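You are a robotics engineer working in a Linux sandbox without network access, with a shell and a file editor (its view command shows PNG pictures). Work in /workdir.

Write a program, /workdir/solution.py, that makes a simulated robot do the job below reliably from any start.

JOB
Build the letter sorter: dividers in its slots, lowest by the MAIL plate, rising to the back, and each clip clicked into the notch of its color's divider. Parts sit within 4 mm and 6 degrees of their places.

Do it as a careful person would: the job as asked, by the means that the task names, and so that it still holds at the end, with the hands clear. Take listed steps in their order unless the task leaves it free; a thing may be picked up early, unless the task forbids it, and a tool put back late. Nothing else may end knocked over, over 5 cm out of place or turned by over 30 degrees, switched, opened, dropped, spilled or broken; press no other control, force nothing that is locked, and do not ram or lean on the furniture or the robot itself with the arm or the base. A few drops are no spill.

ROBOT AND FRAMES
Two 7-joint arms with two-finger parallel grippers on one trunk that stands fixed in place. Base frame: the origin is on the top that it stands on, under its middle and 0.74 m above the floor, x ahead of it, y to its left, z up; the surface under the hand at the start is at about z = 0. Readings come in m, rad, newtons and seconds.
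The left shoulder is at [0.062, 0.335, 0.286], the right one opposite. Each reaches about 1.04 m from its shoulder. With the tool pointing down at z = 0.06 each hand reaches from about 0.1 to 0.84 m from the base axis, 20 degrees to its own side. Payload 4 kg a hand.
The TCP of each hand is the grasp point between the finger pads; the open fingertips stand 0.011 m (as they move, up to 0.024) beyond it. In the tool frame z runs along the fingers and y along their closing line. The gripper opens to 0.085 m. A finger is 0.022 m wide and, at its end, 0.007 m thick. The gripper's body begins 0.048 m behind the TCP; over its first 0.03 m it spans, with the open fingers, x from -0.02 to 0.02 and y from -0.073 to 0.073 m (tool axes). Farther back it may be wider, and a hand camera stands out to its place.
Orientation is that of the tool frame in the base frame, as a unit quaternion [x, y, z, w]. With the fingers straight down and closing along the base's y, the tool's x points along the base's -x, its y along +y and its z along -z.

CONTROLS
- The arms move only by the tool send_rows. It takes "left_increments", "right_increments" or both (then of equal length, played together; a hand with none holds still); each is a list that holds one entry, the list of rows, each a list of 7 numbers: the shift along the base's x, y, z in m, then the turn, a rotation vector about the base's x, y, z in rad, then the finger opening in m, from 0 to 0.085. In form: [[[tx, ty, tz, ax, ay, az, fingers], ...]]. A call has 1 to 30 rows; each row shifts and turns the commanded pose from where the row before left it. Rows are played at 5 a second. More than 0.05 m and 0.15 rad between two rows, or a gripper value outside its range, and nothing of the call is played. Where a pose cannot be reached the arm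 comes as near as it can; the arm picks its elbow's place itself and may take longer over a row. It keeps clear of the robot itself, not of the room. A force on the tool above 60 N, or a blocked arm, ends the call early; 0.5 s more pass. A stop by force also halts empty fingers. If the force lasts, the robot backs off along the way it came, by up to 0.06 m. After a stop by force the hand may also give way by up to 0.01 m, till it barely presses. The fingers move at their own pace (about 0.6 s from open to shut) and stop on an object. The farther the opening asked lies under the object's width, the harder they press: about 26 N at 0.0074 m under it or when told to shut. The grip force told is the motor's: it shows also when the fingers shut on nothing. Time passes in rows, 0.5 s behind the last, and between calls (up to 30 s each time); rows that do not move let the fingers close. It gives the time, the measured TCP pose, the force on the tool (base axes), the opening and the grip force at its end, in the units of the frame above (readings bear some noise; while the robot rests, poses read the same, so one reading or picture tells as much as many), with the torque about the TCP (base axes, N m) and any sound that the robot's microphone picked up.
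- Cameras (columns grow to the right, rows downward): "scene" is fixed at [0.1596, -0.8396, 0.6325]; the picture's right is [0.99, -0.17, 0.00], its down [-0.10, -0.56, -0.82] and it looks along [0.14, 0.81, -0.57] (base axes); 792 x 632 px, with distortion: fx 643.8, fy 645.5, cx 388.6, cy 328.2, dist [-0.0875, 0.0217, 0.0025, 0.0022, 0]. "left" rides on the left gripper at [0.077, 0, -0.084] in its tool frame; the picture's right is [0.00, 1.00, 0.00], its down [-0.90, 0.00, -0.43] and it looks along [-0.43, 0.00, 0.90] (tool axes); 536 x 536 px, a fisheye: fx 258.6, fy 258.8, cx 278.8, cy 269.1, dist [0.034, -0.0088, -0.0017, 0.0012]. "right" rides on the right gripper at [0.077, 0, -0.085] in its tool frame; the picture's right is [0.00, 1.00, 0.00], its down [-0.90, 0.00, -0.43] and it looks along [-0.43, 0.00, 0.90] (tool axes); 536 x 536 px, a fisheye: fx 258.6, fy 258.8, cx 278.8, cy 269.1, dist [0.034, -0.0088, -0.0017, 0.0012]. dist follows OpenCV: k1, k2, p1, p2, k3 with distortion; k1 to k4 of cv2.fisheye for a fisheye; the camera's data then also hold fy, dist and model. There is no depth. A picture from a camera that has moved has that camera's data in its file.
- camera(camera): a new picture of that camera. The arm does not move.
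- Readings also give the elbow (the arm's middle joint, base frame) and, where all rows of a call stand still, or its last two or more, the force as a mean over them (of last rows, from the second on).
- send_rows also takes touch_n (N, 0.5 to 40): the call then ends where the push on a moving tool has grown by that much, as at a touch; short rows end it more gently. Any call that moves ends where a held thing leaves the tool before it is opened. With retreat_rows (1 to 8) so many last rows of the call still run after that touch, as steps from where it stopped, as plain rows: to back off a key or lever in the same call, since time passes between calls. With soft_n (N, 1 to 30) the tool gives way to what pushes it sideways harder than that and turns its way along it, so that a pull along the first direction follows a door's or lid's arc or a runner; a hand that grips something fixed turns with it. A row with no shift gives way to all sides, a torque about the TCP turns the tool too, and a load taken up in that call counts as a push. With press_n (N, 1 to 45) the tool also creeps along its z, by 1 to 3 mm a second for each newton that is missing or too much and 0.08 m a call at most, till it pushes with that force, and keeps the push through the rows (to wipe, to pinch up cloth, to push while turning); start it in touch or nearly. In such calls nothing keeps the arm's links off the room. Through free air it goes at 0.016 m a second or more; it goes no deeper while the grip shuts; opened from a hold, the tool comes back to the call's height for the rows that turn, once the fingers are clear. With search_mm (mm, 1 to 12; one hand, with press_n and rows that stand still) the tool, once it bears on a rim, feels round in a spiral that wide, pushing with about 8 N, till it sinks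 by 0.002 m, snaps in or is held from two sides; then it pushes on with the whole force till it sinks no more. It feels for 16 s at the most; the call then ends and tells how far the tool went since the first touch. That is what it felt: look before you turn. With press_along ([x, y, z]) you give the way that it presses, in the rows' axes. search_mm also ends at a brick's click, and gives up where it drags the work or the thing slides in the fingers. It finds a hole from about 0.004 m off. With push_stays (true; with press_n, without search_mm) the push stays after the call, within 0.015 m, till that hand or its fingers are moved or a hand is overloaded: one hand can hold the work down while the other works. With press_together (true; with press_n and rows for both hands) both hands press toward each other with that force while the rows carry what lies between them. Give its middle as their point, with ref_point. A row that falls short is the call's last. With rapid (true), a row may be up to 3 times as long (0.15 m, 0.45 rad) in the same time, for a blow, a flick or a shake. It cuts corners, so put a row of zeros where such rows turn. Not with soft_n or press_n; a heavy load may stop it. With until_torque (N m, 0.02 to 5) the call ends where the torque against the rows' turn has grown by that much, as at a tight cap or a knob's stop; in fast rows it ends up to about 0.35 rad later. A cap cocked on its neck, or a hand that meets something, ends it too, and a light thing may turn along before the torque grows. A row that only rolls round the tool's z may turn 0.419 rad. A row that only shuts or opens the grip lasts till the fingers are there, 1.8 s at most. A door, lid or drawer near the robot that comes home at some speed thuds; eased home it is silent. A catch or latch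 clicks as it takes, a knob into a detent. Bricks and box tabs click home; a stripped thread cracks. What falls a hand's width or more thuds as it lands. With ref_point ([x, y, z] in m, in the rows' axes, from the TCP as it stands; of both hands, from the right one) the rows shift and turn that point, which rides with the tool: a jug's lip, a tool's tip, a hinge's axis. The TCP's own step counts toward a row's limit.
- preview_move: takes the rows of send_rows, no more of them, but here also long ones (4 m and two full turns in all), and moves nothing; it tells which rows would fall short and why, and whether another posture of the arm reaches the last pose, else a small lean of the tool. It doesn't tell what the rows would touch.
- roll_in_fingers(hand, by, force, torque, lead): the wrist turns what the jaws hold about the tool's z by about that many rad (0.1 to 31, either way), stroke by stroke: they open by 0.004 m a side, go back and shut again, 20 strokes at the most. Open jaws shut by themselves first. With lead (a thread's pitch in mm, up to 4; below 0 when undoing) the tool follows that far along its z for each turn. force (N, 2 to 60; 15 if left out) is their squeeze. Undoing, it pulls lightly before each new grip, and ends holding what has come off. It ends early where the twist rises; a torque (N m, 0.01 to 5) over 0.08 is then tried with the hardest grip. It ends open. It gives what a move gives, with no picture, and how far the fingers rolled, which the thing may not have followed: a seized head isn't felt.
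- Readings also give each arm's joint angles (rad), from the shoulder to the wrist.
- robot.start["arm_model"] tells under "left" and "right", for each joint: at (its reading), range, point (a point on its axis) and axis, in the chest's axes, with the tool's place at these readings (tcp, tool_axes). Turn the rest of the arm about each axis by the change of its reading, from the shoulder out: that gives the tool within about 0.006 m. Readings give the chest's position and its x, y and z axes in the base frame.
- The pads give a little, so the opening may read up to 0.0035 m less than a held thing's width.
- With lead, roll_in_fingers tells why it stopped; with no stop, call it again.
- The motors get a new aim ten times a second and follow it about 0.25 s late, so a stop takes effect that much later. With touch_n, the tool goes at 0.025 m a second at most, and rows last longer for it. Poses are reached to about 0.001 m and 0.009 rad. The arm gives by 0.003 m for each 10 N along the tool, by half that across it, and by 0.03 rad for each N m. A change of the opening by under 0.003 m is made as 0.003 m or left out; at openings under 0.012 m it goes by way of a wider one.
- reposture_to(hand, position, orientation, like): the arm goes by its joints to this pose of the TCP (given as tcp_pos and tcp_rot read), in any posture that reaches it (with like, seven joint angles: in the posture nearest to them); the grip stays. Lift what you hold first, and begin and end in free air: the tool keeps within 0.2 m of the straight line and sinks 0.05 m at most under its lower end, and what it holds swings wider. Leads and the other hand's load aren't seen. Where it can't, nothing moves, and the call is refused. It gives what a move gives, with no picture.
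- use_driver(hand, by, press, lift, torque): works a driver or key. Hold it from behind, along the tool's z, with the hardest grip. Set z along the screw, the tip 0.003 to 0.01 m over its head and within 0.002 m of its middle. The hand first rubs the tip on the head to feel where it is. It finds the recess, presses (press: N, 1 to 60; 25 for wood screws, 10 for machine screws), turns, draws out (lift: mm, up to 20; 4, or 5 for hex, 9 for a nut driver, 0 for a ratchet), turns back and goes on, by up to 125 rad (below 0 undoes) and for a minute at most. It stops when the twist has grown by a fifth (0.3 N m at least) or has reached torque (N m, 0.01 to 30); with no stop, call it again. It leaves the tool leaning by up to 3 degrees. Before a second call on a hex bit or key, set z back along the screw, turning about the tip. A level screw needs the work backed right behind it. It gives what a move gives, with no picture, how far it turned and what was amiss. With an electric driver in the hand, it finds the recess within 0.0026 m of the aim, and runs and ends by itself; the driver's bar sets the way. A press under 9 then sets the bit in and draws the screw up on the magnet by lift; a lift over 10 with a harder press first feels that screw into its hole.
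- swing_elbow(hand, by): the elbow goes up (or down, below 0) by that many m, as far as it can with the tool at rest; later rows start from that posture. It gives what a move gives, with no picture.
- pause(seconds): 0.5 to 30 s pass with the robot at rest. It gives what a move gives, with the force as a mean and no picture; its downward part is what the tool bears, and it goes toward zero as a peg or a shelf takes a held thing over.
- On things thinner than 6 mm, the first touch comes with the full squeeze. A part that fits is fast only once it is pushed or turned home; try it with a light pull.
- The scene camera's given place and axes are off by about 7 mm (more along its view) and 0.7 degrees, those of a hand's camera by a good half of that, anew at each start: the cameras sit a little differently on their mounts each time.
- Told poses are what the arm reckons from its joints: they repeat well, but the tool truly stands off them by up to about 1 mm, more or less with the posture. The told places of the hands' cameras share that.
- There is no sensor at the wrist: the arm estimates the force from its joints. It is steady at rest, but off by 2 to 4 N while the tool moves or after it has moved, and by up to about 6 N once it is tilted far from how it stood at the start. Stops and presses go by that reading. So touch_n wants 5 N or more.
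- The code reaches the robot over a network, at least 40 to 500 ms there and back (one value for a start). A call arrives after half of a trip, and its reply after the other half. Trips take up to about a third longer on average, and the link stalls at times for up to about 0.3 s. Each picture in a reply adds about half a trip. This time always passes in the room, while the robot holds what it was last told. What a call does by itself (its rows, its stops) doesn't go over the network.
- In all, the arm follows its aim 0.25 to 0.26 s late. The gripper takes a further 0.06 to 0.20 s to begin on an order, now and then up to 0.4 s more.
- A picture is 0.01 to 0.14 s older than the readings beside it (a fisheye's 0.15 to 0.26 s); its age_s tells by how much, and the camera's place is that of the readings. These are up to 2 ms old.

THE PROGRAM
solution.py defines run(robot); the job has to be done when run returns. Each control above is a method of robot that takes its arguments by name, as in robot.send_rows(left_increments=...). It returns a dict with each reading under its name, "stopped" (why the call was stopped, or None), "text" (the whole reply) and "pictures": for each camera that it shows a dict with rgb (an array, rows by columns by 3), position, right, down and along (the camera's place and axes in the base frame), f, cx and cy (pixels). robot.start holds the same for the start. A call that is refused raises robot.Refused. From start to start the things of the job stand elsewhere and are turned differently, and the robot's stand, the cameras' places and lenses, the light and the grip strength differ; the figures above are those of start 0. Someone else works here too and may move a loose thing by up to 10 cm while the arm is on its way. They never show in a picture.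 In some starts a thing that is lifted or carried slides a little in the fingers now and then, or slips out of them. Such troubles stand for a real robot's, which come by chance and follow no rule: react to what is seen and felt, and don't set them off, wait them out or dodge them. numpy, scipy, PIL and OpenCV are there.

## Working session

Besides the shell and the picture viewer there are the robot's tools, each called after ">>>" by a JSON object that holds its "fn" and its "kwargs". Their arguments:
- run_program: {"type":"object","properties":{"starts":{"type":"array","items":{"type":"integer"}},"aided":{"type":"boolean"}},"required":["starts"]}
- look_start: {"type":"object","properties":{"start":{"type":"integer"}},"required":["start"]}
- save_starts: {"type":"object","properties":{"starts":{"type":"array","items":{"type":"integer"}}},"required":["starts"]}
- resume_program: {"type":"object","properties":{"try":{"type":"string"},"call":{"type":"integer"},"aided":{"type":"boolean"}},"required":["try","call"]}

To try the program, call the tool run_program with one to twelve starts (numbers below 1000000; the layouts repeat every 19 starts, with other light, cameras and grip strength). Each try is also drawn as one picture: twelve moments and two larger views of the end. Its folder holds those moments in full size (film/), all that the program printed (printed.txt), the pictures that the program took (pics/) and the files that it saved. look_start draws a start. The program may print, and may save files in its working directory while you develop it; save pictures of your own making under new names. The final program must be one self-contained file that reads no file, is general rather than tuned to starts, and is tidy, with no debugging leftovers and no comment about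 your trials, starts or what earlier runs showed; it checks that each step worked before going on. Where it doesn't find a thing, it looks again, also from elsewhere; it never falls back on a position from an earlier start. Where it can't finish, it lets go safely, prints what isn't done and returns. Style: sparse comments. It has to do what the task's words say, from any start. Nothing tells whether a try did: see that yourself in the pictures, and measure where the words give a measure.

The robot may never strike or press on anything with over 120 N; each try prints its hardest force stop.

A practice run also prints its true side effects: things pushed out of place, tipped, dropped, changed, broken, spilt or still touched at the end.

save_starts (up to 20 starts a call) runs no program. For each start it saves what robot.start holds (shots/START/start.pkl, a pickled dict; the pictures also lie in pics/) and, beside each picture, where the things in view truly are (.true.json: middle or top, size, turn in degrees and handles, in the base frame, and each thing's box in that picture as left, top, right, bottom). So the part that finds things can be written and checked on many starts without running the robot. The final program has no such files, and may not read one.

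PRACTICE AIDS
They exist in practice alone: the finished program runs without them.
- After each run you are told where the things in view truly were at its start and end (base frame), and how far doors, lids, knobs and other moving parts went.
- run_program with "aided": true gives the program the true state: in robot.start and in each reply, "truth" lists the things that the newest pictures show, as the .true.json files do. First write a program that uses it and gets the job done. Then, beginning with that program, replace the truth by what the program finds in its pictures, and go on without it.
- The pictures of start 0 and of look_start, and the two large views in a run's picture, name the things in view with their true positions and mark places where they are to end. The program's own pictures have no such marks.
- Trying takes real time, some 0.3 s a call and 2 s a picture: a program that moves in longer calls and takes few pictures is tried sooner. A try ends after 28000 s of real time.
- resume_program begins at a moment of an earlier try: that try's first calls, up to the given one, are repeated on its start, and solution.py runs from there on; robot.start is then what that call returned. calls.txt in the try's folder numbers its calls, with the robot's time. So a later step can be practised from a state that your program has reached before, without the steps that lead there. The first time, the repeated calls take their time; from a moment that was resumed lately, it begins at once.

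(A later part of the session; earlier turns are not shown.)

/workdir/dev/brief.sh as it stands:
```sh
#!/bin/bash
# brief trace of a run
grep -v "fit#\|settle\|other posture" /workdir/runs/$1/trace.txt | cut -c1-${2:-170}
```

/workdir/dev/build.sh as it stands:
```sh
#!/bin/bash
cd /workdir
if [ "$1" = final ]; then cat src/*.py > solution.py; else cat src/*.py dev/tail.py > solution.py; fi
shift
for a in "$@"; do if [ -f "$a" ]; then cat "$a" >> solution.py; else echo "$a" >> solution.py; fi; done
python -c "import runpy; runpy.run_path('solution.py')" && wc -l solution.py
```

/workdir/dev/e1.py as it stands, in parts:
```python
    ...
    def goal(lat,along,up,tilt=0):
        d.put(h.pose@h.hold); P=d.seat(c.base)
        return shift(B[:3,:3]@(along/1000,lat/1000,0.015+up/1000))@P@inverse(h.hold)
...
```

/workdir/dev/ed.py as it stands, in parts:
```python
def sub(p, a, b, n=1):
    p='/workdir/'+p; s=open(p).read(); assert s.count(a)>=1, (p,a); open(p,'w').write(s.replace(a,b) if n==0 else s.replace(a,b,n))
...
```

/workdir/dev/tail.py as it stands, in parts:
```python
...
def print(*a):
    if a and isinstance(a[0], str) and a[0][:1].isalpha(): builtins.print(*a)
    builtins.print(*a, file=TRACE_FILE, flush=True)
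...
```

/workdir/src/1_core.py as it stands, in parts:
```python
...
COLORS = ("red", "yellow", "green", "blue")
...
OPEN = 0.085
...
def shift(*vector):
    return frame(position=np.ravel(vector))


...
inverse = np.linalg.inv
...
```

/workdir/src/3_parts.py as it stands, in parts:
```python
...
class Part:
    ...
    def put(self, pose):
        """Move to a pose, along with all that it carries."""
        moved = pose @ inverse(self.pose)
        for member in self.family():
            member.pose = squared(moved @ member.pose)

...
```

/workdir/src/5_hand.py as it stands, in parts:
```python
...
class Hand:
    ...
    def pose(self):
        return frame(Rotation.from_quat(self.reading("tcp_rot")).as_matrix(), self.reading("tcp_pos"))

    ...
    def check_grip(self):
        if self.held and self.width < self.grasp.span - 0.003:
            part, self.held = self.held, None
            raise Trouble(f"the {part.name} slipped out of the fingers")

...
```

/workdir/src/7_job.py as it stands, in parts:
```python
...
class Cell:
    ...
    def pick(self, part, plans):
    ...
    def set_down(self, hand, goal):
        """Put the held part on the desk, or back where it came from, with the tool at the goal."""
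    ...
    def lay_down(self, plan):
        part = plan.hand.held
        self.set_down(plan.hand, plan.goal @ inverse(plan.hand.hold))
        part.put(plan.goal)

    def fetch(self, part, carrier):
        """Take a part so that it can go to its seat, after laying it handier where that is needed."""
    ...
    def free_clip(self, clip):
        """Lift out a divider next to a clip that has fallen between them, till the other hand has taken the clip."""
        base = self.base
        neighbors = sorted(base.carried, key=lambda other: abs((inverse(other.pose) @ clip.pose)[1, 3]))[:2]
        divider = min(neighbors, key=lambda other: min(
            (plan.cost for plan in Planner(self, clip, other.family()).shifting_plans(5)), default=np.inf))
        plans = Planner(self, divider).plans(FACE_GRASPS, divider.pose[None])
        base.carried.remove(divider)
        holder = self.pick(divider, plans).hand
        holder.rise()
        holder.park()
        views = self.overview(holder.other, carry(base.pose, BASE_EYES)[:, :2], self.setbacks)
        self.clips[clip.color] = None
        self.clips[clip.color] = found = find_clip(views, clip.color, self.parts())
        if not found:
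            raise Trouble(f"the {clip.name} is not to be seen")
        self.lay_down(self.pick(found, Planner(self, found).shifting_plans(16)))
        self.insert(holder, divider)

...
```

View /workdir/runs/023_start30/film.png

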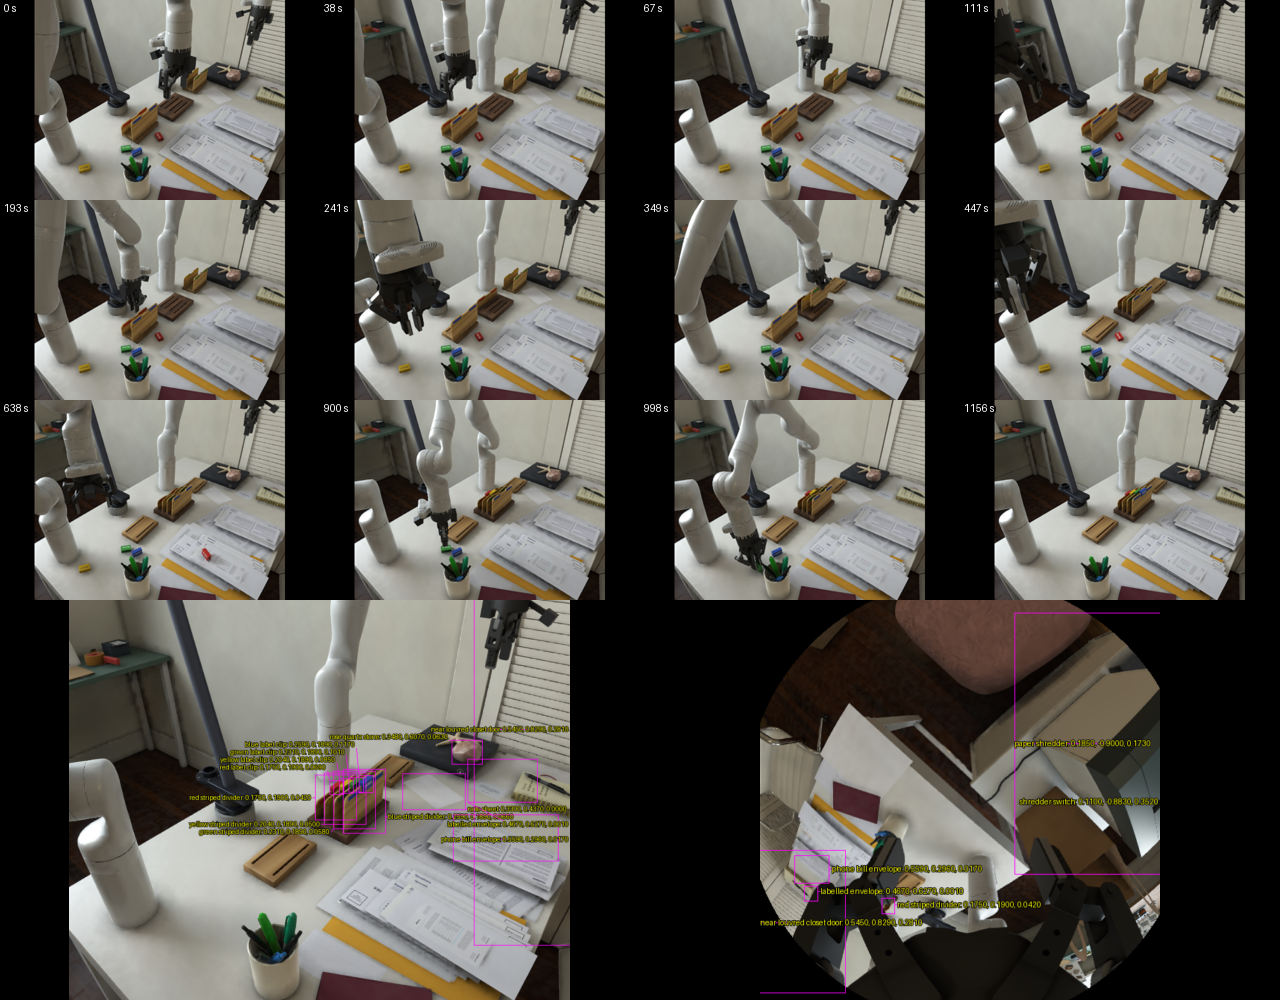

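```bash
cd /workdir && dev/brief.sh 023_start31 170 | grep -v "^        "; ls -l --time-style=full-iso runs/023_start30 runs/023_start31 | head -40; ls runs/023_start30/pics | wc -l; awk '{print $3}' runs/023_start30/calls.txt | sort | uniq -c | sort -rn | head; head -5 runs/023_start30/calls.txt; uptime; ps aux --sort=-%cpu | head -5
```

```text
   151 calibrated views..16 [[-0.25, 2.35, -0.12, 0.21, -0.13, 0.19], [-0.87, 1.38, -8.13, -0.23, 0.23, -0.01]] [-1. -0.  0.]
   151 surveyed cpu 38 views..16 corr [[-0.2, 2.3, -0.1, 0.2, -0.1, 0.2], [-0.9, 1.4, -8.1, -0.2, 0.2, -0.0]]
   151 seat_divider red divider
       plans 117 cpu 0.8 [(0.77, 'right', [0.0, 0.0, 3.0], 0, [0.22, 0.14, 0.07])]
       grip right 0.0041 29.3 [0.4, 0.0, 0.0]
   203 insert right red divider
       low way True z [123. 124. 133.] n 21
       no look left [0.46 0.18 0.19]
       held [-0.3, -0.0, 3.8, 180.0, -0.0, -0.2] corr [-0.77, 2.35, -0.12, 0.21, -0.02, 0.28]
       feel 17.4 of 23.0 off [-0.2, 0.2, 0.1] 
       in slot True
   231 seat_divider yellow divider
       plans 90 cpu 0.9 [(0.74, 'right', [-10.0, 0.0, -7.0], 24, [0.25, 0.14, 0.09])]
       grip right 0.0041 28.9 [2.4, -1.3, -1.3]
   248 insert right yellow divider
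       low way True z [131. 186. 213.] n 28
       held [12.1, -0.0, -2.0, 176.1, 0.0, 37.3] corr [-0.81, 2.35, -0.12, 0.21, -0.02, 0.31]
       feel 17.8 of 23.0 off [-0.8, -0.1, -0.1] 
       in slot True
   281 seat_divider green divider
       plans 178 cpu 1.8 [(0.75, 'right', [-10.0, 0.0, -7.0], 24, [0.28, 0.14, 0.11])]
       grip right 0.0041 29.3 [1.3, -1.3, -1.0]
   309 insert right green divider
       low way True z [146. 157. 158.] n 22
       no look left [0.46 0.18 0.19]
       held [-5.9, 0.0, 12.3, 0.0, -155.3, 0.0] corr [-1.12, 2.35, -0.12, 0.21, 0.07, 0.23]
       feel 17.4 of 23.0 off [0.0, 0.1, 0.2] 
       in slot True
   338 seat_divider blue divider
       plans 370 cpu 2.4 [(0.21, 'left', [0.0, 0.0, -5.0], 0, [0.3, 0.14, 0.12])]
       grip left 0.0041 29.2 [0.3, -0.3, 0.5]
   372 insert left blue divider
       low way True z [164. 170. 174.] n 21
       no look right [0.46 0.1  0.19]
       no look right [0.47 0.04 0.2 ]
       held [-0.2, 0.0, -2.6, 180.0, -0.0, 0.4] corr [-2.75, 1.37, -8.12, -0.23, 0.62, 0.29]
       feel 6.1 of 23.0 off [0.7, 0.6, 12.1] 
       search 12.8 off [-5.5, 1.1, -0.6]  
       in slot True
   422 back_off 
   504 surveyed cpu 14 views..51 corr [[-1.1, 2.3, -0.1, 0.2, 0.1, 0.2], [-2.8, 1.4, -8.1, -0.2, 0.6, 0.3]]
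   504 mount_clip red clip red divider
       plans 0 cpu 0.0 []
       plans 22 cpu 1.1 [(2.34, 'left', [0.0, 19.0, 0.0], 0, [0.16, -0.18, 0.01])]
       grip left 0.0399 32.7 [1.1, -0.2, -0.1]
   546 set_down left
       low way True z [66. 66. 71.] n 17
       feel 33.0 of 45.0  
       plans 8 cpu 0.8 [(0.9, 'right', [0.0, 19.0, 15.0], 45, [0.16, -0.07, 0.01])]
       grip right 0.0399 32.7 [1.8, 0.5, -0.4]
   601 set_down right
       low way True z [67. 73. 76.] n 49
       feel 31.7 of 45.0  
       plans 16 cpu 0.1 [(0.54, 'right', [0.0, 0.0, 23.0], 0, [0.22, 0.15, 0.07])]
       grip right 0.0136 33.1 [2.1, 1.5, 1.0]
   646 click_on right red clip red divider
       low way True z [ 76. 107. 131.] n 31
       held [-0.2, 0.0, 25.1, 0.0, -180.0, -0.0] corr [-1.21, 2.35, -0.12, 0.21, 0.09, 0.24]
       feel 19.4 of 21.0 off [0.1, 0.1, 0.2] 
       press True off [-0.0, -0.1, -0.8] [1.5, -5.6, 16.4]
       press True off [-0.0, -0.1, -0.8] [1.5, -5.6, 16.4]
   668 mount_clip yellow clip yellow divider
       plans 10 cpu 0.1 [(0.63, 'left', [0.0, 0.0, 23.0], 0, [0.25, 0.15, 0.09])]
       grip left 0.0136 32.8 [0.3, -0.6, 0.3]
   699 click_on left yellow clip yellow divider
       low way True z [ 76.  86. 151.] n 39
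       held [0.1, 0.0, 24.1, -0.0, -179.5, 0.0] corr [-3.53, 1.37, -8.11, -0.23, 0.8, 0.34]
       feel 16.8 of 21.0 off [-0.2, -0.4, 3.2] 
       press True off [0.4, -0.1, -0.6] [0.0, 1.4, 17.6]
       press True off [0.4, -0.1, -0.6] [0.0, 1.4, 17.6]
   723 mount_clip green clip green divider
       plans 6 cpu 0.5 [(0.8, 'right', [0.0, 18.0, 16.0], 52, [0.16, -0.07, 0.01])]
       grip right 0.0399 33.3 [1.5, 3.2, -0.5]
   751 set_down right
       low way True z [66. 74. 76.] n 49
       feel 35.8 of 45.0  snap
       plans 16 cpu 0.1 [(0.37, 'left', [0.0, 0.0, 23.0], 0, [0.28, 0.15, 0.1])]
       grip left 0.0136 32.9 [0.3, -0.5, 1.0]
   803 click_on left green clip green divider
       low way True z [ 76. 141. 161.] n 23
       held [0.5, -0.0, 23.5, -180.0, 0.0, 0.7] corr [-3.16, 1.37, -8.12, -0.23, 0.71, 0.34]
       feel 18.9 of 21.0 off [-0.5, -0.1, 1.2] 
       press True off [-0.1, 0.7, -0.3] [-0.8, 1.9, 17.8]
       press True off [-0.1, 0.7, -0.3] [-0.8, 1.9, 17.8]
   824 mount_clip blue clip blue divider
       plans 13 cpu 0.2 [(0.41, 'left', [0.0, 0.0, 23.0], 0, [0.3, 0.15, 0.12])]
       grip left 0.0136 32.6 [0.5, 0.9, -0.3]
   850 click_on left blue clip blue divider
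       low way True z [ 77.  92. 177.] n 33
       held [0.6, 0.0, 26.5, -0.0, -178.5, 0.0] corr [-3.59, 1.37, -8.11, -0.23, 0.8, 0.38]
       feel 18.1 of 21.0 off [-0.1, 1.0, 2.1] 
       press True off [0.3, 1.9, 0.4] [-1.6, 1.4, 16.4]
       press True off [0.3, 1.9, 0.4] [-1.6, 1.4, 16.4]
   874 back_off 
   972 surveyed cpu 8 views..80 corr [[-1.2, 2.3, -0.1, 0.2, 0.1, 0.2], [-3.6, 1.4, -8.1, -0.2, 0.8, 0.4]]
The letter sorter is built.
cpu 90.693194056
runs/023_start30:
total 5052
-rw-r--r-- 1 agent agent   11994 1970-01-01 00:00:00.000000000 +0000 calls.txt
drwxr-xr-x 2 agent agent    4096 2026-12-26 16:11:14.414309060 +0000 film
-rw-r--r-- 1 agent agent 1386151 1970-01-01 00:00:00.000000000 +0000 film.png
-rw-r--r-- 1 agent agent 3625151 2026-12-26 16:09:53.850305662 +0000 log.pkl
drwxr-xr-x 2 agent agent   12288 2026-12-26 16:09:36.084517555 +0000 pics
-rw-r--r-- 1 agent agent     102 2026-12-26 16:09:53.850305662 +0000 printed.txt
-rw-r--r-- 1 agent agent   96876 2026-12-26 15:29:37.413007073 +0000 solution.py
-rw-r--r-- 1 agent agent   20463 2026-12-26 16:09:53.850305662 +0000 trace.txt

runs/023_start31:
total 4920
-rw-r--r-- 1 agent agent   10036 1970-01-01 00:00:00.000000000 +0000 calls.txt
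drwxr-xr-x 2 agent agent    4096 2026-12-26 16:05:22.322294209 +0000 film
-rw-r--r-- 1 agent agent 1292534 1970-01-01 00:00:00.000000000 +0000 film.png
-rw-r--r-- 1 agent agent 3595547 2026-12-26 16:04:13.570291309 +0000 log.pkl
drwxr-xr-x 2 agent agent    4096 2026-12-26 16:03:55.261321499 +0000 pics
-rw-r--r-- 1 agent agent      45 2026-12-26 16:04:13.570291309 +0000 printed.txt
-rw-r--r-- 1 agent agent   96876 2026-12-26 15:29:37.036848463 +0000 solution.py
-rw-r--r-- 1 agent agent   18620 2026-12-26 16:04:13.570291309 +0000 trace.txt
198
    561 s
1 9.8 s reposture_to
2 15.1 s reposture_to
3 16.3 s pause
4 16.5 s camera
5 19.1 s reposture_to
 16:11:59 up  8:30,  0 users,  load average: 0.02, 0.07, 0.13
USER       PID %CPU %MEM    VSZ   RSS TTY      STAT START   TIME COMMAND
root         1  0.3  0.3  65972 13712 ?        S<Ll 07:41   1:45 /process_api --firecracker-init --addr 0.0.0.0:2024 --max-ws-buffer-size 32768 --block-local-connections --log-vsock-port 5002 --control-vsock-port 5001 --listen-vsock-port 2024 --tcp-readiness-only --auth-required
root      5370  0.2  0.0      0     0 ?        I    14:48   0:13 [kdamond.0]
root        43  0.0  0.0      0     0 ?        SN   07:41   0:05 [khugepaged]
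```

```bash
cd /workdir && for r in runs/022_start2? runs/023_start3?; do echo $r $(stat -c %y $r/solution.py | cut -c12-19) $(ls -tr $r/pics/*.png | while read f; do stat -c %y $f | cut -c12-19; done | grep -v 00:00:00 | sed -n '1p;$p') $(stat -c %y $r/film | cut -c12-19) $(ls $r/pics/*.png | wc -l) $(wc -l < $r/calls.txt); done; ls -l --time-style=full-iso runs/023_start30/pics/*.png | awk '{print $7, $9}' | sed -n '1,40p'; awk '{print $4}' runs/023_start30/calls.txt | sort | uniq -c
```

```text
runs/022_start24 12:54:30 13:29:18 108 638
runs/022_start25 12:54:29 13:27:13 94 548
runs/022_start26 12:54:30 13:29:24 111 634
runs/022_start27 12:55:08 13:52:29 213 951
runs/022_start28 12:55:09 14:48:18 391 1724
runs/022_start29 12:54:31 14:05:45 250 1131
runs/023_start30 15:29:37 16:11:14 99 561
runs/023_start31 15:29:37 16:05:22 84 474
00:00:00.000000000 runs/023_start30/pics/000_left.png
00:00:00.000000000 runs/023_start30/pics/000_right.png
00:00:00.000000000 runs/023_start30/pics/000_scene.png
00:00:00.000000000 runs/023_start30/pics/006_right.png
00:00:00.000000000 runs/023_start30/pics/010_right.png
00:00:00.000000000 runs/023_start30/pics/014_right.png
00:00:00.000000000 runs/023_start30/pics/018_right.png
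00:00:00.000000000 runs/023_start30/pics/022_right.png
00:00:00.000000000 runs/023_start30/pics/027_left.png
00:00:00.000000000 runs/023_start30/pics/031_left.png
00:00:00.000000000 runs/023_start30/pics/035_left.png
00:00:00.000000000 runs/023_start30/pics/039_left.png
00:00:00.000000000 runs/023_start30/pics/046_right.png
00:00:00.000000000 runs/023_start30/pics/050_right.png
00:00:00.000000000 runs/023_start30/pics/054_right.png
00:00:00.000000000 runs/023_start30/pics/058_right.png
00:00:00.000000000 runs/023_start30/pics/065_left.png
00:00:00.000000000 runs/023_start30/pics/070_left.png
00:00:00.000000000 runs/023_start30/pics/075_left.png
00:00:00.000000000 runs/023_start30/pics/078_left.png
00:00:00.000000000 runs/023_start30/pics/086_right.png
00:00:00.000000000 runs/023_start30/pics/091_right.png
00:00:00.000000000 runs/023_start30/pics/108_right.png
00:00:00.000000000 runs/023_start30/pics/110_left.png
00:00:00.000000000 runs/023_start30/pics/117_right.png
00:00:00.000000000 runs/023_start30/pics/120_left.png
00:00:00.000000000 runs/023_start30/pics/131_left.png
00:00:00.000000000 runs/023_start30/pics/136_left.png
00:00:00.000000000 runs/023_start30/pics/155_left.png
00:00:00.000000000 runs/023_start30/pics/158_right.png
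00:00:00.000000000 runs/023_start30/pics/165_left.png
00:00:00.000000000 runs/023_start30/pics/167_right.png
00:00:00.000000000 runs/023_start30/pics/179_right.png
00:00:00.000000000 runs/023_start30/pics/183_right.png
00:00:00.000000000 runs/023_start30/pics/195_right.png
00:00:00.000000000 runs/023_start30/pics/197_left.png
00:00:00.000000000 runs/023_start30/pics/204_right.png
00:00:00.000000000 runs/023_start30/pics/206_left.png
00:00:00.000000000 runs/023_start30/pics/213_right.png
00:00:00.000000000 runs/023_start30/pics/218_right.png
     96 camera
     96 pause
     25 preview_move
    106 reposture_to
    238 send_rows
```

```bash
cd /workdir && cat dev/drop.py; cat dev/ed.py; cat dev/mkres.py; for r in runs/01[789]* runs/02[23]*; do [ -f $r/trace.txt ] && grep -H "SLIP" $r/trace.txt | cut -c1-200; done
```

```text
# ---- development harness: lets go of held parts on the way, to practise the recovery
import zlib
DROP = dict(phase=None)
def drop_now(hand, direction):
    print('       DROP', hand.held.name, DROP['phase'], np.round((hand.pose @ hand.hold)[:3, 3] * 1000))
    DROP['phase'] = None
    step = list(unit(np.array(direction, float)) * 0.006) + [0, 0, 0]
    rows = [step + [hand.opening]] * 1 + [step + [hand.grasp.span + 0.009]] * 3 + [[0] * 6 + [hand.grasp.span + 0.009]] * 4 + [[0] * 6 + [hand.opening]] * 2
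    hand.cell.reply = hand.robot.send_rows(**{hand.name + '_increments': [rows]})
    if hand.width > hand.grasp.span - 0.003:
        hand.cell.reply = hand.robot.send_rows(**{hand.name + '_increments': [[[0] * 6 + [hand.opening]] * 3]})
    hand.check_grip()
def arm_drops(robot, choose):
    rng = np.random.default_rng(zlib.crc32(robot.start['pictures']['scene']['rgb'].tobytes()))
    grip, reposture, approach, lift = Hand.grip, Hand.reposture, Hand.approach, Hand.lift
    def grip2(h, part, span, *a):
        grip(h, part, span, *a); DROP['phase'] = choose(part, rng)
    def lift2(h, height):
        if h.held and DROP['phase'] == 'lift':
            lift(h, height * rng.uniform(0.3, 0.8)); drop_now(h, Z)
        lift(h, height)
    def reposture2(h, q):
        if h.held and DROP['phase'] == 'transit':
            mid = h.q + rng.uniform(0.15, 0.95) * (q - h.q)
            if reposture(h, mid): drop_now(h, h.arm.forward(q)[2][0][:3, 3] - h.pose[:3, 3])
        return reposture(h, q)
    def approach2(h, pose):
        if h.held and DROP['phase'] == 'descent' and (isinstance(h.held, Divider) or distance(pose, h.cell.base.pose) < 0.2 and pose[2, 3] > 0.08):
            now = h.pose; u = rng.uniform(0.05, 0.8)
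            approach(h, frame(now[:3, :3], now[:3, 3] + u * (pose[:3, 3] - now[:3, 3])))
            drop_now(h, pose[:3, 3] - h.pose[:3, 3])
        approach(h, pose)
    Hand.grip, Hand.reposture, Hand.approach, Hand.lift = grip2, reposture2, approach2, lift2
    return rng
def sub(p, a, b, n=1):
    p='/workdir/'+p; s=open(p).read(); assert s.count(a)>=1, (p,a); open(p,'w').write(s.replace(a,b) if n==0 else s.replace(a,b,n))
def between(p, a, b, new):
    p='/workdir/'+p; s=open(p).read(); i=s.index(a); j=s.index(b,i) if b else len(s); open(p,'w').write(s[:i]+new+s[j:])
# usage: mkres.py RUN FIT HAND|- body.py   -> solution.py that restores the state of that fit
import sys, base64, subprocess
exec(open('/workdir/dev/rep.py').read())
L=Log(sys.argv[1]); V,P,S=L.fit(int(sys.argv[2]))
st=dict(L.D['start']); st['pictures']={n:{k:v for k,v in p.items() if k!='rgb'} for n,p in st['pictures'].items()}
last={v["hand"]:v for v in L.D["views"][:max([v.n for v in V] or [9999])+1]}
state=dict(start=st,parts=[(type(p).__name__,getattr(p,'color',None),getattr(p,'height',None),p.pose.tolist(),[c.name for c in p.carried]) for p in S],
  corr={n:v['corr'].tolist() for n,v in last.items()},mounts={n:np.array(v['mounts']).tolist() for n,v in last.items()},
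  held=None if sys.argv[3]=='-' else (sys.argv[3],P[0].name,(inverse(V[0].tool)@P[0].pose).tolist()))
def plain(x):
    if isinstance(x,dict): return {k:plain(v) for k,v in x.items()}
    if isinstance(x,(list,tuple,np.ndarray)): return [plain(v) for v in x]
    return x.item() if hasattr(x,'item') else x
code='\nSTATE=%r\n'%plain(state)+'''
def restore(robot):
    robot.start=STATE['start']; c=Cell(robot); c.reply=robot.pause(seconds=0.5); by={}
    for kind,color,height,pose,carried in STATE['parts']:
        pose=np.array(pose); p=Base(pose) if kind=='Base' else Divider(color,height,pose) if kind=='Divider' else Clip(color,pose); p.names=carried; by[p.name]=p
    for p in by.values(): p.carried=[by[n] for n in p.names]
    c.base=by['base']; c.front=-c.base.pose[:3,1]; c.dividers={d.color:d for d in sorted([p for p in by.values() if isinstance(p,Divider)],key=lambda d:d.height)}; c.heights={k:d.height for k,d in c.dividers.items()}; c.clips={p.color:p for p in by.values() if isinstance(p,Clip)}
    for h in c.hands:
        h.correction=np.array(STATE['corr'][h.name]); h.mounts=list(np.array(STATE['mounts'][h.name])); h.opening=OPEN if h.width>0.08 else h.width
        if STATE['held'] and STATE['held'][0]==h.name:
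            h.held=by[STATE['held'][1]]; h.hold=np.array(STATE['held'][2]); h.opening=0.0; h.grasp=Grasp(inverse(h.hold),h.width,0); h.origin=h.pose
    return c
'''
src=''.join(open(f).read() for f in sorted(glob.glob('/workdir/src/*.py')))+open('/workdir/dev/tail.py').read()
open('/workdir/solution.py','w').write(src+code+open(sys.argv[4]).read())
runs/018_start14/trace.txt:       SLIP at 663.8 red clip tcp [220.  40. 156.] from [387. 175.  36.] stopped in row 3 (right hand): the held thing left the tool; the commanded pose is now the measured 
runs/018_start16/trace.txt:       SLIP at 627.8 red clip tcp [ 166. -104.  110.] from [ 166. -104.   35.] stopped in row 6 (left hand): the held thing left the tool; the commanded pose is now the meas
runs/018_start16/trace.txt:       SLIP at 983.0 yellow clip tcp [ 241. -281.  136.] from [ 242. -282.   35.] stopped in row 8 (left hand): the held thing left the tool; the commanded pose is now the m
runs/018_start16/trace.txt:       SLIP at 1242.3 green clip tcp [ 234. -356.   86.] from [ 284. -428.   25.] stopped in row 8 (right hand): the held thing left the tool; the commanded pose is now the 
runs/019_start19/trace.txt:       SLIP at 195.1 red divider tcp [ 205. -102.  141.] from [ 205. -102.   74.] stopped in row 5 (right hand): the held thing left the tool; the commanded pose is now the 
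runs/019_start19/trace.txt:       SLIP at 437.0 green divider tcp [225. 319. 176.] from [225. 319.  97.] stopped in row 6 (right hand): the held thing left the tool; the commanded pose is now the meas
runs/019_start19/trace.txt:       SLIP at 1352.1 green clip tcp [ 238. -450.  200.] from [ 194. -464.   34.] stopped (right hand): the held thing left the tool; the commanded pose is now the measured 
runs/019_start20/trace.txt:       SLIP at 714.1 yellow clip tcp [ 175. -462.  182.] from [ 189. -389.   28.] stopped (right hand): the held thing left the tool; the commanded pose is now the measured 
runs/019_start21/trace.txt:       SLIP at 1091.0 blue clip tcp [ 182. -194.   96.] from [ 222. -152.   25.] stopped in row 7 (left hand): the held thing left the tool; the commanded pose is now the me
runs/019_start21/trace.txt:       SLIP at 1306.8 blue clip tcp [ 220. -185.  191.] from [ 176. -170.   26.] stopped (left hand): the held thing left the tool; the commanded pose is now the measured on
runs/019_start21/trace.txt:       SLIP at 1553.7 blue clip tcp [ 225. -216.   59.] from [ 207. -128.   27.] stopped in row 9 (left hand): the held thing left the tool; the commanded pose is now the me
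runs/019_start23/trace.txt:       SLIP at 773.1 yellow clip tcp [ 185. -180.  205.] from [ 180. -132.   25.] stopped (left hand): the held thing left the tool; the commanded pose is now the measured o
runs/022_start29/trace.txt:       SLIP at 556.8 red clip tcp [ 165. -139.  162.] from [ 319. -201.   24.] stopped in row 2 (left hand): the held thing left the tool; the commanded pose is now the meas
runs/022_start29/trace.txt:       SLIP at 930.0 yellow clip tcp [ 304. -199.  197.] from [ 295. -225.   36.] stopped (left hand): the held thing left the tool; the commanded pose is now the measured o
runs/022_start29/trace.txt:       SLIP at 1335.3 blue clip tcp [ 187. -155.  321.] from [ 230. -224.   23.] stopped (right hand): the held thing left the tool; the commanded pose is now the measured o
```

```bash
cd /workdir && cp -r src bak/src_023 && python - <<'E'
exec(open('dev/ed.py').read())
sub('src/7_job.py','''        part = plan.hand.held
        self.set_down(plan.hand, plan.goal @ inverse(plan.hand.hold))
        part.put(plan.goal)
''','''        part = plan.hand.held
        self.set_down(plan.hand, plan.goal @ inverse(plan.hand.hold))
        pile = part.pose[2, 3] - plan.goal[2, 3]
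        part.put(shift(0, 0, pile if pile > 0.005 else 0) @ plan.goal)
''')
sub('src/7_job.py','''        holder = self.pick(divider, plans).hand
''','''        holder = self.pick(divider, sorted(plans, key=lambda plan: plan.cost + 2 * (plan.hand.name == "right"))).hand
''')
E
cat > dev/drop.py <<'E'


# ---- development harness: lets go of held parts on the way, to practise the recovery
import zlib
DROP = dict(share=None, ferrying=False)
def drop_now(hand, step):
    print('       DROP', hand.held.name, DROP['share'], np.round((hand.pose @ hand.hold)[:3, 3] * 1000))
    DROP['share'] = None
    step = list(0.5 * np.array(step[:3])) + [0, 0, 0]
    rows = [step + [hand.opening]] * 1 + [step + [min(OPEN, hand.grasp.span + 0.009)]] * 3 + [[0] * 6 + [min(OPEN, hand.grasp.span + 0.009)]] * 4 + [[0] * 6 + [hand.opening]] * 2
    hand.cell.reply = hand.robot.send_rows(**{hand.name + '_increments': [rows]})
    if hand.width > hand.grasp.span - 0.003:
        hand.cell.reply = hand.robot.send_rows(**{hand.name + '_increments': [[[0] * 6 + [hand.opening]] * 3]})
    hand.check_grip()
def arm_drops(robot, choose):
    rng = np.random.default_rng(zlib.crc32(robot.start['pictures']['scene']['rgb'].tobytes()))
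    ferry, send = Hand.ferry, Hand.send
    def ferry2(h, goals, above):
        DROP['share'] = choose(h, goals, rng); DROP['ferrying'] = True
        try: ferry(h, goals, above)
        finally: DROP['ferrying'] = False
    def send2(h, rows, **o):
        if h.held and DROP['ferrying'] and DROP['share'] is not None and len(rows) > 8 and rows[0] != rows[-1]:
            k = max(1, int(DROP['share'] * len(rows)) - 2)
            send(h, rows[:k]); drop_now(h, rows[min(k, len(rows) - 1)])
        return send(h, rows, **o)
    Hand.ferry, Hand.send = ferry2, send2
    return rng
E
cat > dev/h2.py <<'E'
PATIENCE = 4
_run2 = run
def run(robot):
    todo = {}
    def choose(h, goals, rng):
        to_seat = (goals[0] @ h.hold)[2, 3] > 0.05
        if to_seat and h.held.name in todo: return todo.pop(h.held.name)
    rng = arm_drops(robot, choose)
    if rng.random() < 0.6:
        todo[rng.choice(COLORS) + ' divider'] = rng.uniform(0.25, 1.05)
    else:
        for c in rng.choice(COLORS, 2, replace=False): todo[c + ' clip'] = rng.uniform(0.85, 1.1)
    print('       todo', todo)
    _run2(robot)
E
dev/build.sh dev dev/drop.py dev/h2.py
```

```text
1921 solution.py
```

>>> {"fn": "run_program", "kwargs": {"starts": [0,1,2,3,4,5,6,7,8,9,10,11], "aided": true}}

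```text
start 0: the program ran to its end; ended at 2190 s after 1096 calls; force stops 0; side effects: none; picture: runs/024_start0/film.png
truly, at the start (base frame, m): red striped divider middle [0.203, -0.107, 0.038], turned -102.0 degrees; yellow striped divider middle [0.165, 0.323, 0.046], turned -89.0 degrees; green striped divider middle [0.225, 0.324, 0.054], turned -89.0 degrees; blue striped divider middle [0.261, -0.12, 0.062], turned -102.0 degrees; red label clip middle [0.252, -0.286, 0.007], turned 34.0 degrees; yellow label clip middle [0.171, -0.353, 0.007], turned 90.0 degrees; green label clip middle [0.25, -0.398, 0.007], turned 123.0 degrees; blue label clip middle [0.196, -0.269, 0.007], turned -107.0 degrees; button of the blue pen middle [0.423, -0.374, 0.121], slid to -0.0 (shut 0.0, open 0.006); button of the side black pen middle [0.397, -0.397, 0.12], slid to -0.0 (shut 0.0, open 0.006); button of the front black pen middle [0.352, -0.379, 0.127], slid to -0.0 (shut 0.0, open 0.006); button of the rear black pen middle [0.417, -0.334, 0.121], slid to -0.0 (shut 0.0, open 0.006); teal marker cap middle [0.397, -0.328, 0.117], turned -164.0 degrees; green highlighter cap middle [0.361, -0.345, 0.107], turned -163.0 degrees; blue pen middle [0.387, -0.372, 0.061], turned 152.0 degrees; black pen middle [0.397, -0.364, 0.06], turned 144.0 degrees
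truly, at the end (base frame, m): red striped divider middle [0.171, 0.09, 0.042], turned -90.0 degrees; yellow striped divider middle [0.199, 0.09, 0.05], turned -90.0 degrees; green striped divider middle [0.227, 0.09, 0.058], turned -90.0 degrees; blue striped divider middle [0.255, 0.09, 0.066], turned -90.0 degrees; red label clip middle [0.171, 0.09, 0.069], turned 90.0 degrees; yellow label clip middle [0.199, 0.09, 0.085], turned -90.0 degrees; green label clip middle [0.227, 0.09, 0.101], turned 90.0 degrees; blue label clip middle [0.255, 0.09, 0.117], turned 90.0 degrees; near louvred closet door middle [0.545, 0.729, 0.281], turned to -0.0 degrees (shut 0.0, open 75.0); rose quartz stone middle [0.349, 0.507, 0.063], turned -85.0 degrees; button of the side black pen middle [0.397, -0.397, 0.12], slid to -0.0 (shut 0.0, open 0.006); button of the front black pen middle [0.352, -0.379, 0.127], slid to -0.0 (shut 0.0, open 0.006); labelled envelope middle [0.467, 0.527, 0.001], turned -99.0 degrees; button of the blue pen middle [0.423, -0.374, 0.121], slid to -0.0 (shut 0.0, open 0.006); black pen middle [0.575, 0.53, 0.029], turned -66.0 degrees; dried starfish middle [0.284, 0.594, 0.043], turned -42.0 degrees
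truly, parts that move: button of the blue pen slides from 0 (shut) to 6 (open) mm: -0 at the start, -0 to -0 on the way, -0 at the end; button of the side black pen slides from 0 (shut) to 6 (open) mm: -0 at the start, -0 to -0 on the way, -0 at the end; button of the front black pen slides from 0 (shut) to 6 (open) mm: -0 at the start, -0 to -0 on the way, -0 at the end; button of the rear black pen slides from 0 (shut) to 6 (open) mm: -0 at the start, -0 to -0 on the way, -0 at the end; near louvred closet door turns from 0 (shut) to 75 (open) degrees: -0 at the start, -0 to -0 on the way, -0 at the end; top pages of the notebook turns from 0 (shut) to 178 (open) degrees: -0 at the start, -0 to -0 on the way, -0 at the end
Looking again: the green clip slipped out of the fingers.
Looking again: the fingers did not close on the green clip.
Looking again: the red clip is not to be seen.
Looking again: the fingers did not close on the green clip.
Looking again: the fingers did not close on the green clip.
Looking again: the blue clip slipped out of the fingers.
The letter sorter is built.
cpu 224.834044319

start 1: the program did not end by itself; ended at 445 s after 227 calls; force stops 0; side effects: none; picture: runs/024_start1/film.png
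truly, at the start (base frame, m): red striped divider middle [0.19, -0.12, 0.038], turned -79.0 degrees; yellow striped divider middle [0.161, 0.312, 0.046], turned -86.0 degrees; green striped divider middle [0.221, 0.317, 0.054], turned -86.0 degrees; blue striped divider middle [0.249, -0.109, 0.062], turned -79.0 degrees; red label clip middle [0.323, -0.258, 0.007], turned 150.0 degrees; yellow label clip middle [0.187, -0.377, 0.007], turned 96.0 degrees; green label clip middle [0.236, -0.244, 0.007], turned -167.0 degrees; blue label clip middle [0.182, -0.288, 0.007], turned -100.0 degrees; button of the rear black pen middle [0.417, -0.334, 0.121], slid to -0.0 (shut 0.0, open 0.006); teal marker cap middle [0.397, -0.328, 0.117], turned -164.0 degrees; button of the blue pen middle [0.423, -0.374, 0.121], slid to -0.0 (shut 0.0, open 0.006); button of the side black pen middle [0.397, -0.397, 0.12], slid to -0.0 (shut 0.0, open 0.006); green highlighter cap middle [0.361, -0.345, 0.107], turned -163.0 degrees; button of the front black pen middle [0.352, -0.379, 0.127], slid to -0.0 (shut 0.0, open 0.006); black pen middle [0.397, -0.364, 0.06], turned 144.0 degrees; blue pen middle [0.387, -0.372, 0.061], turned 152.0 degrees
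truly, at the end (base frame, m): red striped divider middle [0.17, 0.09, 0.042], turned -90.0 degrees; yellow striped divider middle [0.198, 0.09, 0.05], turned 90.0 degrees; green striped divider middle [0.224, 0.09, 0.058], turned -90.0 degrees; blue striped divider middle [0.243, 0.037, 0.074], turned -90.0 degrees; red label clip middle [0.323, -0.258, 0.007], turned 150.0 degrees; yellow label clip middle [0.187, -0.377, 0.007], turned 96.0 degrees; green label clip middle [0.236, -0.244, 0.007], turned -167.0 degrees; blue label clip middle [0.182, -0.288, 0.007], turned -100.0 degrees; near louvred closet door middle [0.545, 0.729, 0.281], turned to -0.0 degrees (shut 0.0, open 75.0); rose quartz stone middle [0.349, 0.507, 0.063], turned -85.0 degrees; button of the side black pen middle [0.397, -0.397, 0.12], slid to -0.0 (shut 0.0, open 0.006); labelled envelope middle [0.467, 0.527, 0.001], turned -99.0 degrees; button of the blue pen middle [0.423, -0.374, 0.121], slid to -0.0 (shut 0.0, open 0.006); black pen middle [0.575, 0.53, 0.029], turned -66.0 degrees; dried starfish middle [0.284, 0.594, 0.043], turned -42.0 degrees; navy box lid middle [0.276, 0.566, 0.019], turned -92.0 degrees
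truly, parts that move: button of the rear black pen slides from 0 (shut) to 6 (open) mm: -0 at the start, -0 to -0 on the way, -0 at the end; button of the blue pen slides from 0 (shut) to 6 (open) mm: -0 at the start, -0 to -0 on the way, -0 at the end; button of the side black pen slides from 0 (shut) to 6 (open) mm: -0 at the start, -0 to -0 on the way, -0 at the end; button of the front black pen slides from 0 (shut) to 6 (open) mm: -0 at the start, -0 to -0 on the way, -0 at the end; near louvred closet door turns from 0 (shut) to 75 (open) degrees: -0 at the start, -0 to -0 on the way, -0 at the end; top pages of the notebook turns from 0 (shut) to 178 (open) degrees: -0 at the start, -0 to -0 on the way, -0 at the end; button of the loose black pen slides from 0 (shut) to 6 (open) mm: -0 at the start, -0 to -0 on the way, -0 at the end
Looking again: the blue divider slipped out of the fingers.

start 2: the program did not end by itself; ended at 725 s after 345 calls; force stops 0; side effects: none; picture: runs/024_start2/film.png
truly, at the start (base frame, m): red striped divider middle [0.181, -0.005, 0.038], turned -106.0 degrees; yellow striped divider middle [0.157, 0.392, 0.046], turned -86.0 degrees; green striped divider middle [0.217, 0.396, 0.054], turned -86.0 degrees; blue striped divider middle [0.239, -0.022, 0.062], turned -106.0 degrees; red label clip middle [0.277, -0.174, 0.007], turned 69.0 degrees; yellow label clip middle [0.163, -0.338, 0.007], turned 173.0 degrees; green label clip middle [0.281, -0.295, 0.007], turned 115.0 degrees; blue label clip middle [0.221, -0.141, 0.007], turned 10.0 degrees; button of the rear black pen middle [0.417, -0.234, 0.121], slid to -0.0 (shut 0.0, open 0.006); teal marker cap middle [0.397,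 -0.228, 0.117], turned -164.0 degrees; button of the blue pen middle [0.423, -0.274, 0.121], slid to -0.0 (shut 0.0, open 0.006); green highlighter cap middle [0.361, -0.245, 0.107], turned -163.0 degrees; button of the front black pen middle [0.352, -0.279, 0.127], slid to -0.0 (shut 0.0, open 0.006); button of the side black pen middle [0.397, -0.297, 0.12], slid to -0.0 (shut 0.0, open 0.006); folded receipt middle [0.548, 0.261, 0.022], turned 0.0 degrees; folded reminder middle [0.558, 0.26, 0.025], turned -1.0 degrees
truly, at the end (base frame, m): red striped divider middle [0.17, 0.19, 0.042], turned -90.0 degrees; yellow striped divider middle [0.198, 0.19, 0.05], turned 90.0 degrees; green striped divider middle [0.226, 0.189, 0.058], turned -90.0 degrees; blue striped divider middle [0.253, 0.189, 0.066], turned -90.0 degrees; red label clip middle [0.277, -0.174, 0.007], turned 69.0 degrees; yellow label clip middle [0.163, -0.338, 0.007], turned 173.0 degrees; green label clip middle [0.281, -0.295, 0.007], turned 115.0 degrees; blue label clip middle [0.221, -0.141, 0.007], turned 10.0 degrees; rose quartz stone middle [0.348, 0.607, 0.063], turned -85.0 degrees; note sheet middle [0.33, 0.437, 0.0], its own corners [[0.281, 0.513, 0.0], [0.241, 0.421, 0.0], [0.378, 0.361, 0.0], [0.419, 0.453, 0.0]], 100% lying open; near louvred closet door middle [0.545, 0.829, 0.281], turned to -0.0 degrees (shut 0.0, open 75.0); paper shredder middle [0.185, -0.9, 0.173], turned -90.0 degrees; shredder switch middle [0.11, -0.883, 0.352], slid to 0.0 (shut 0.0, open 0.036); phone bill envelope middle [0.559, 0.296, 0.017], turned -3.0 degrees; labelled envelope middle [0.467, 0.627, 0.001], turned -99.0 degrees; rent notice envelope middle [0.557, 0.284, 0.015], turned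 0.0 degrees
truly, parts that move: button of the rear black pen slides from 0 (shut) to 6 (open) mm: -0 at the start, -0 to -0 on the way, -0 at the end; button of the blue pen slides from 0 (shut) to 6 (open) mm: -0 at the start, -0 to -0 on the way, -0 at the end; button of the front black pen slides from 0 (shut) to 6 (open) mm: -0 at the start, -0 to -0 on the way, -0 at the end; button of the side black pen slides from 0 (shut) to 6 (open) mm: -0 at the start, -0 to -0 on the way, -0 at the end; near louvred closet door turns from 0 (shut) to 75 (open) degrees: -0 at the start, -0 to -0 on the way, -0 at the end; shredder switch slides from 0 (shut) to 36 (open) mm: 0 at the start, 0 to 0 on the way, 0 at the end
Looking again: the blue divider slipped out of the fingers.

start 3: the program ran to its end; ended at 1577 s after 756 calls; force stops 0; side effects: none; picture: runs/024_start3/film.png
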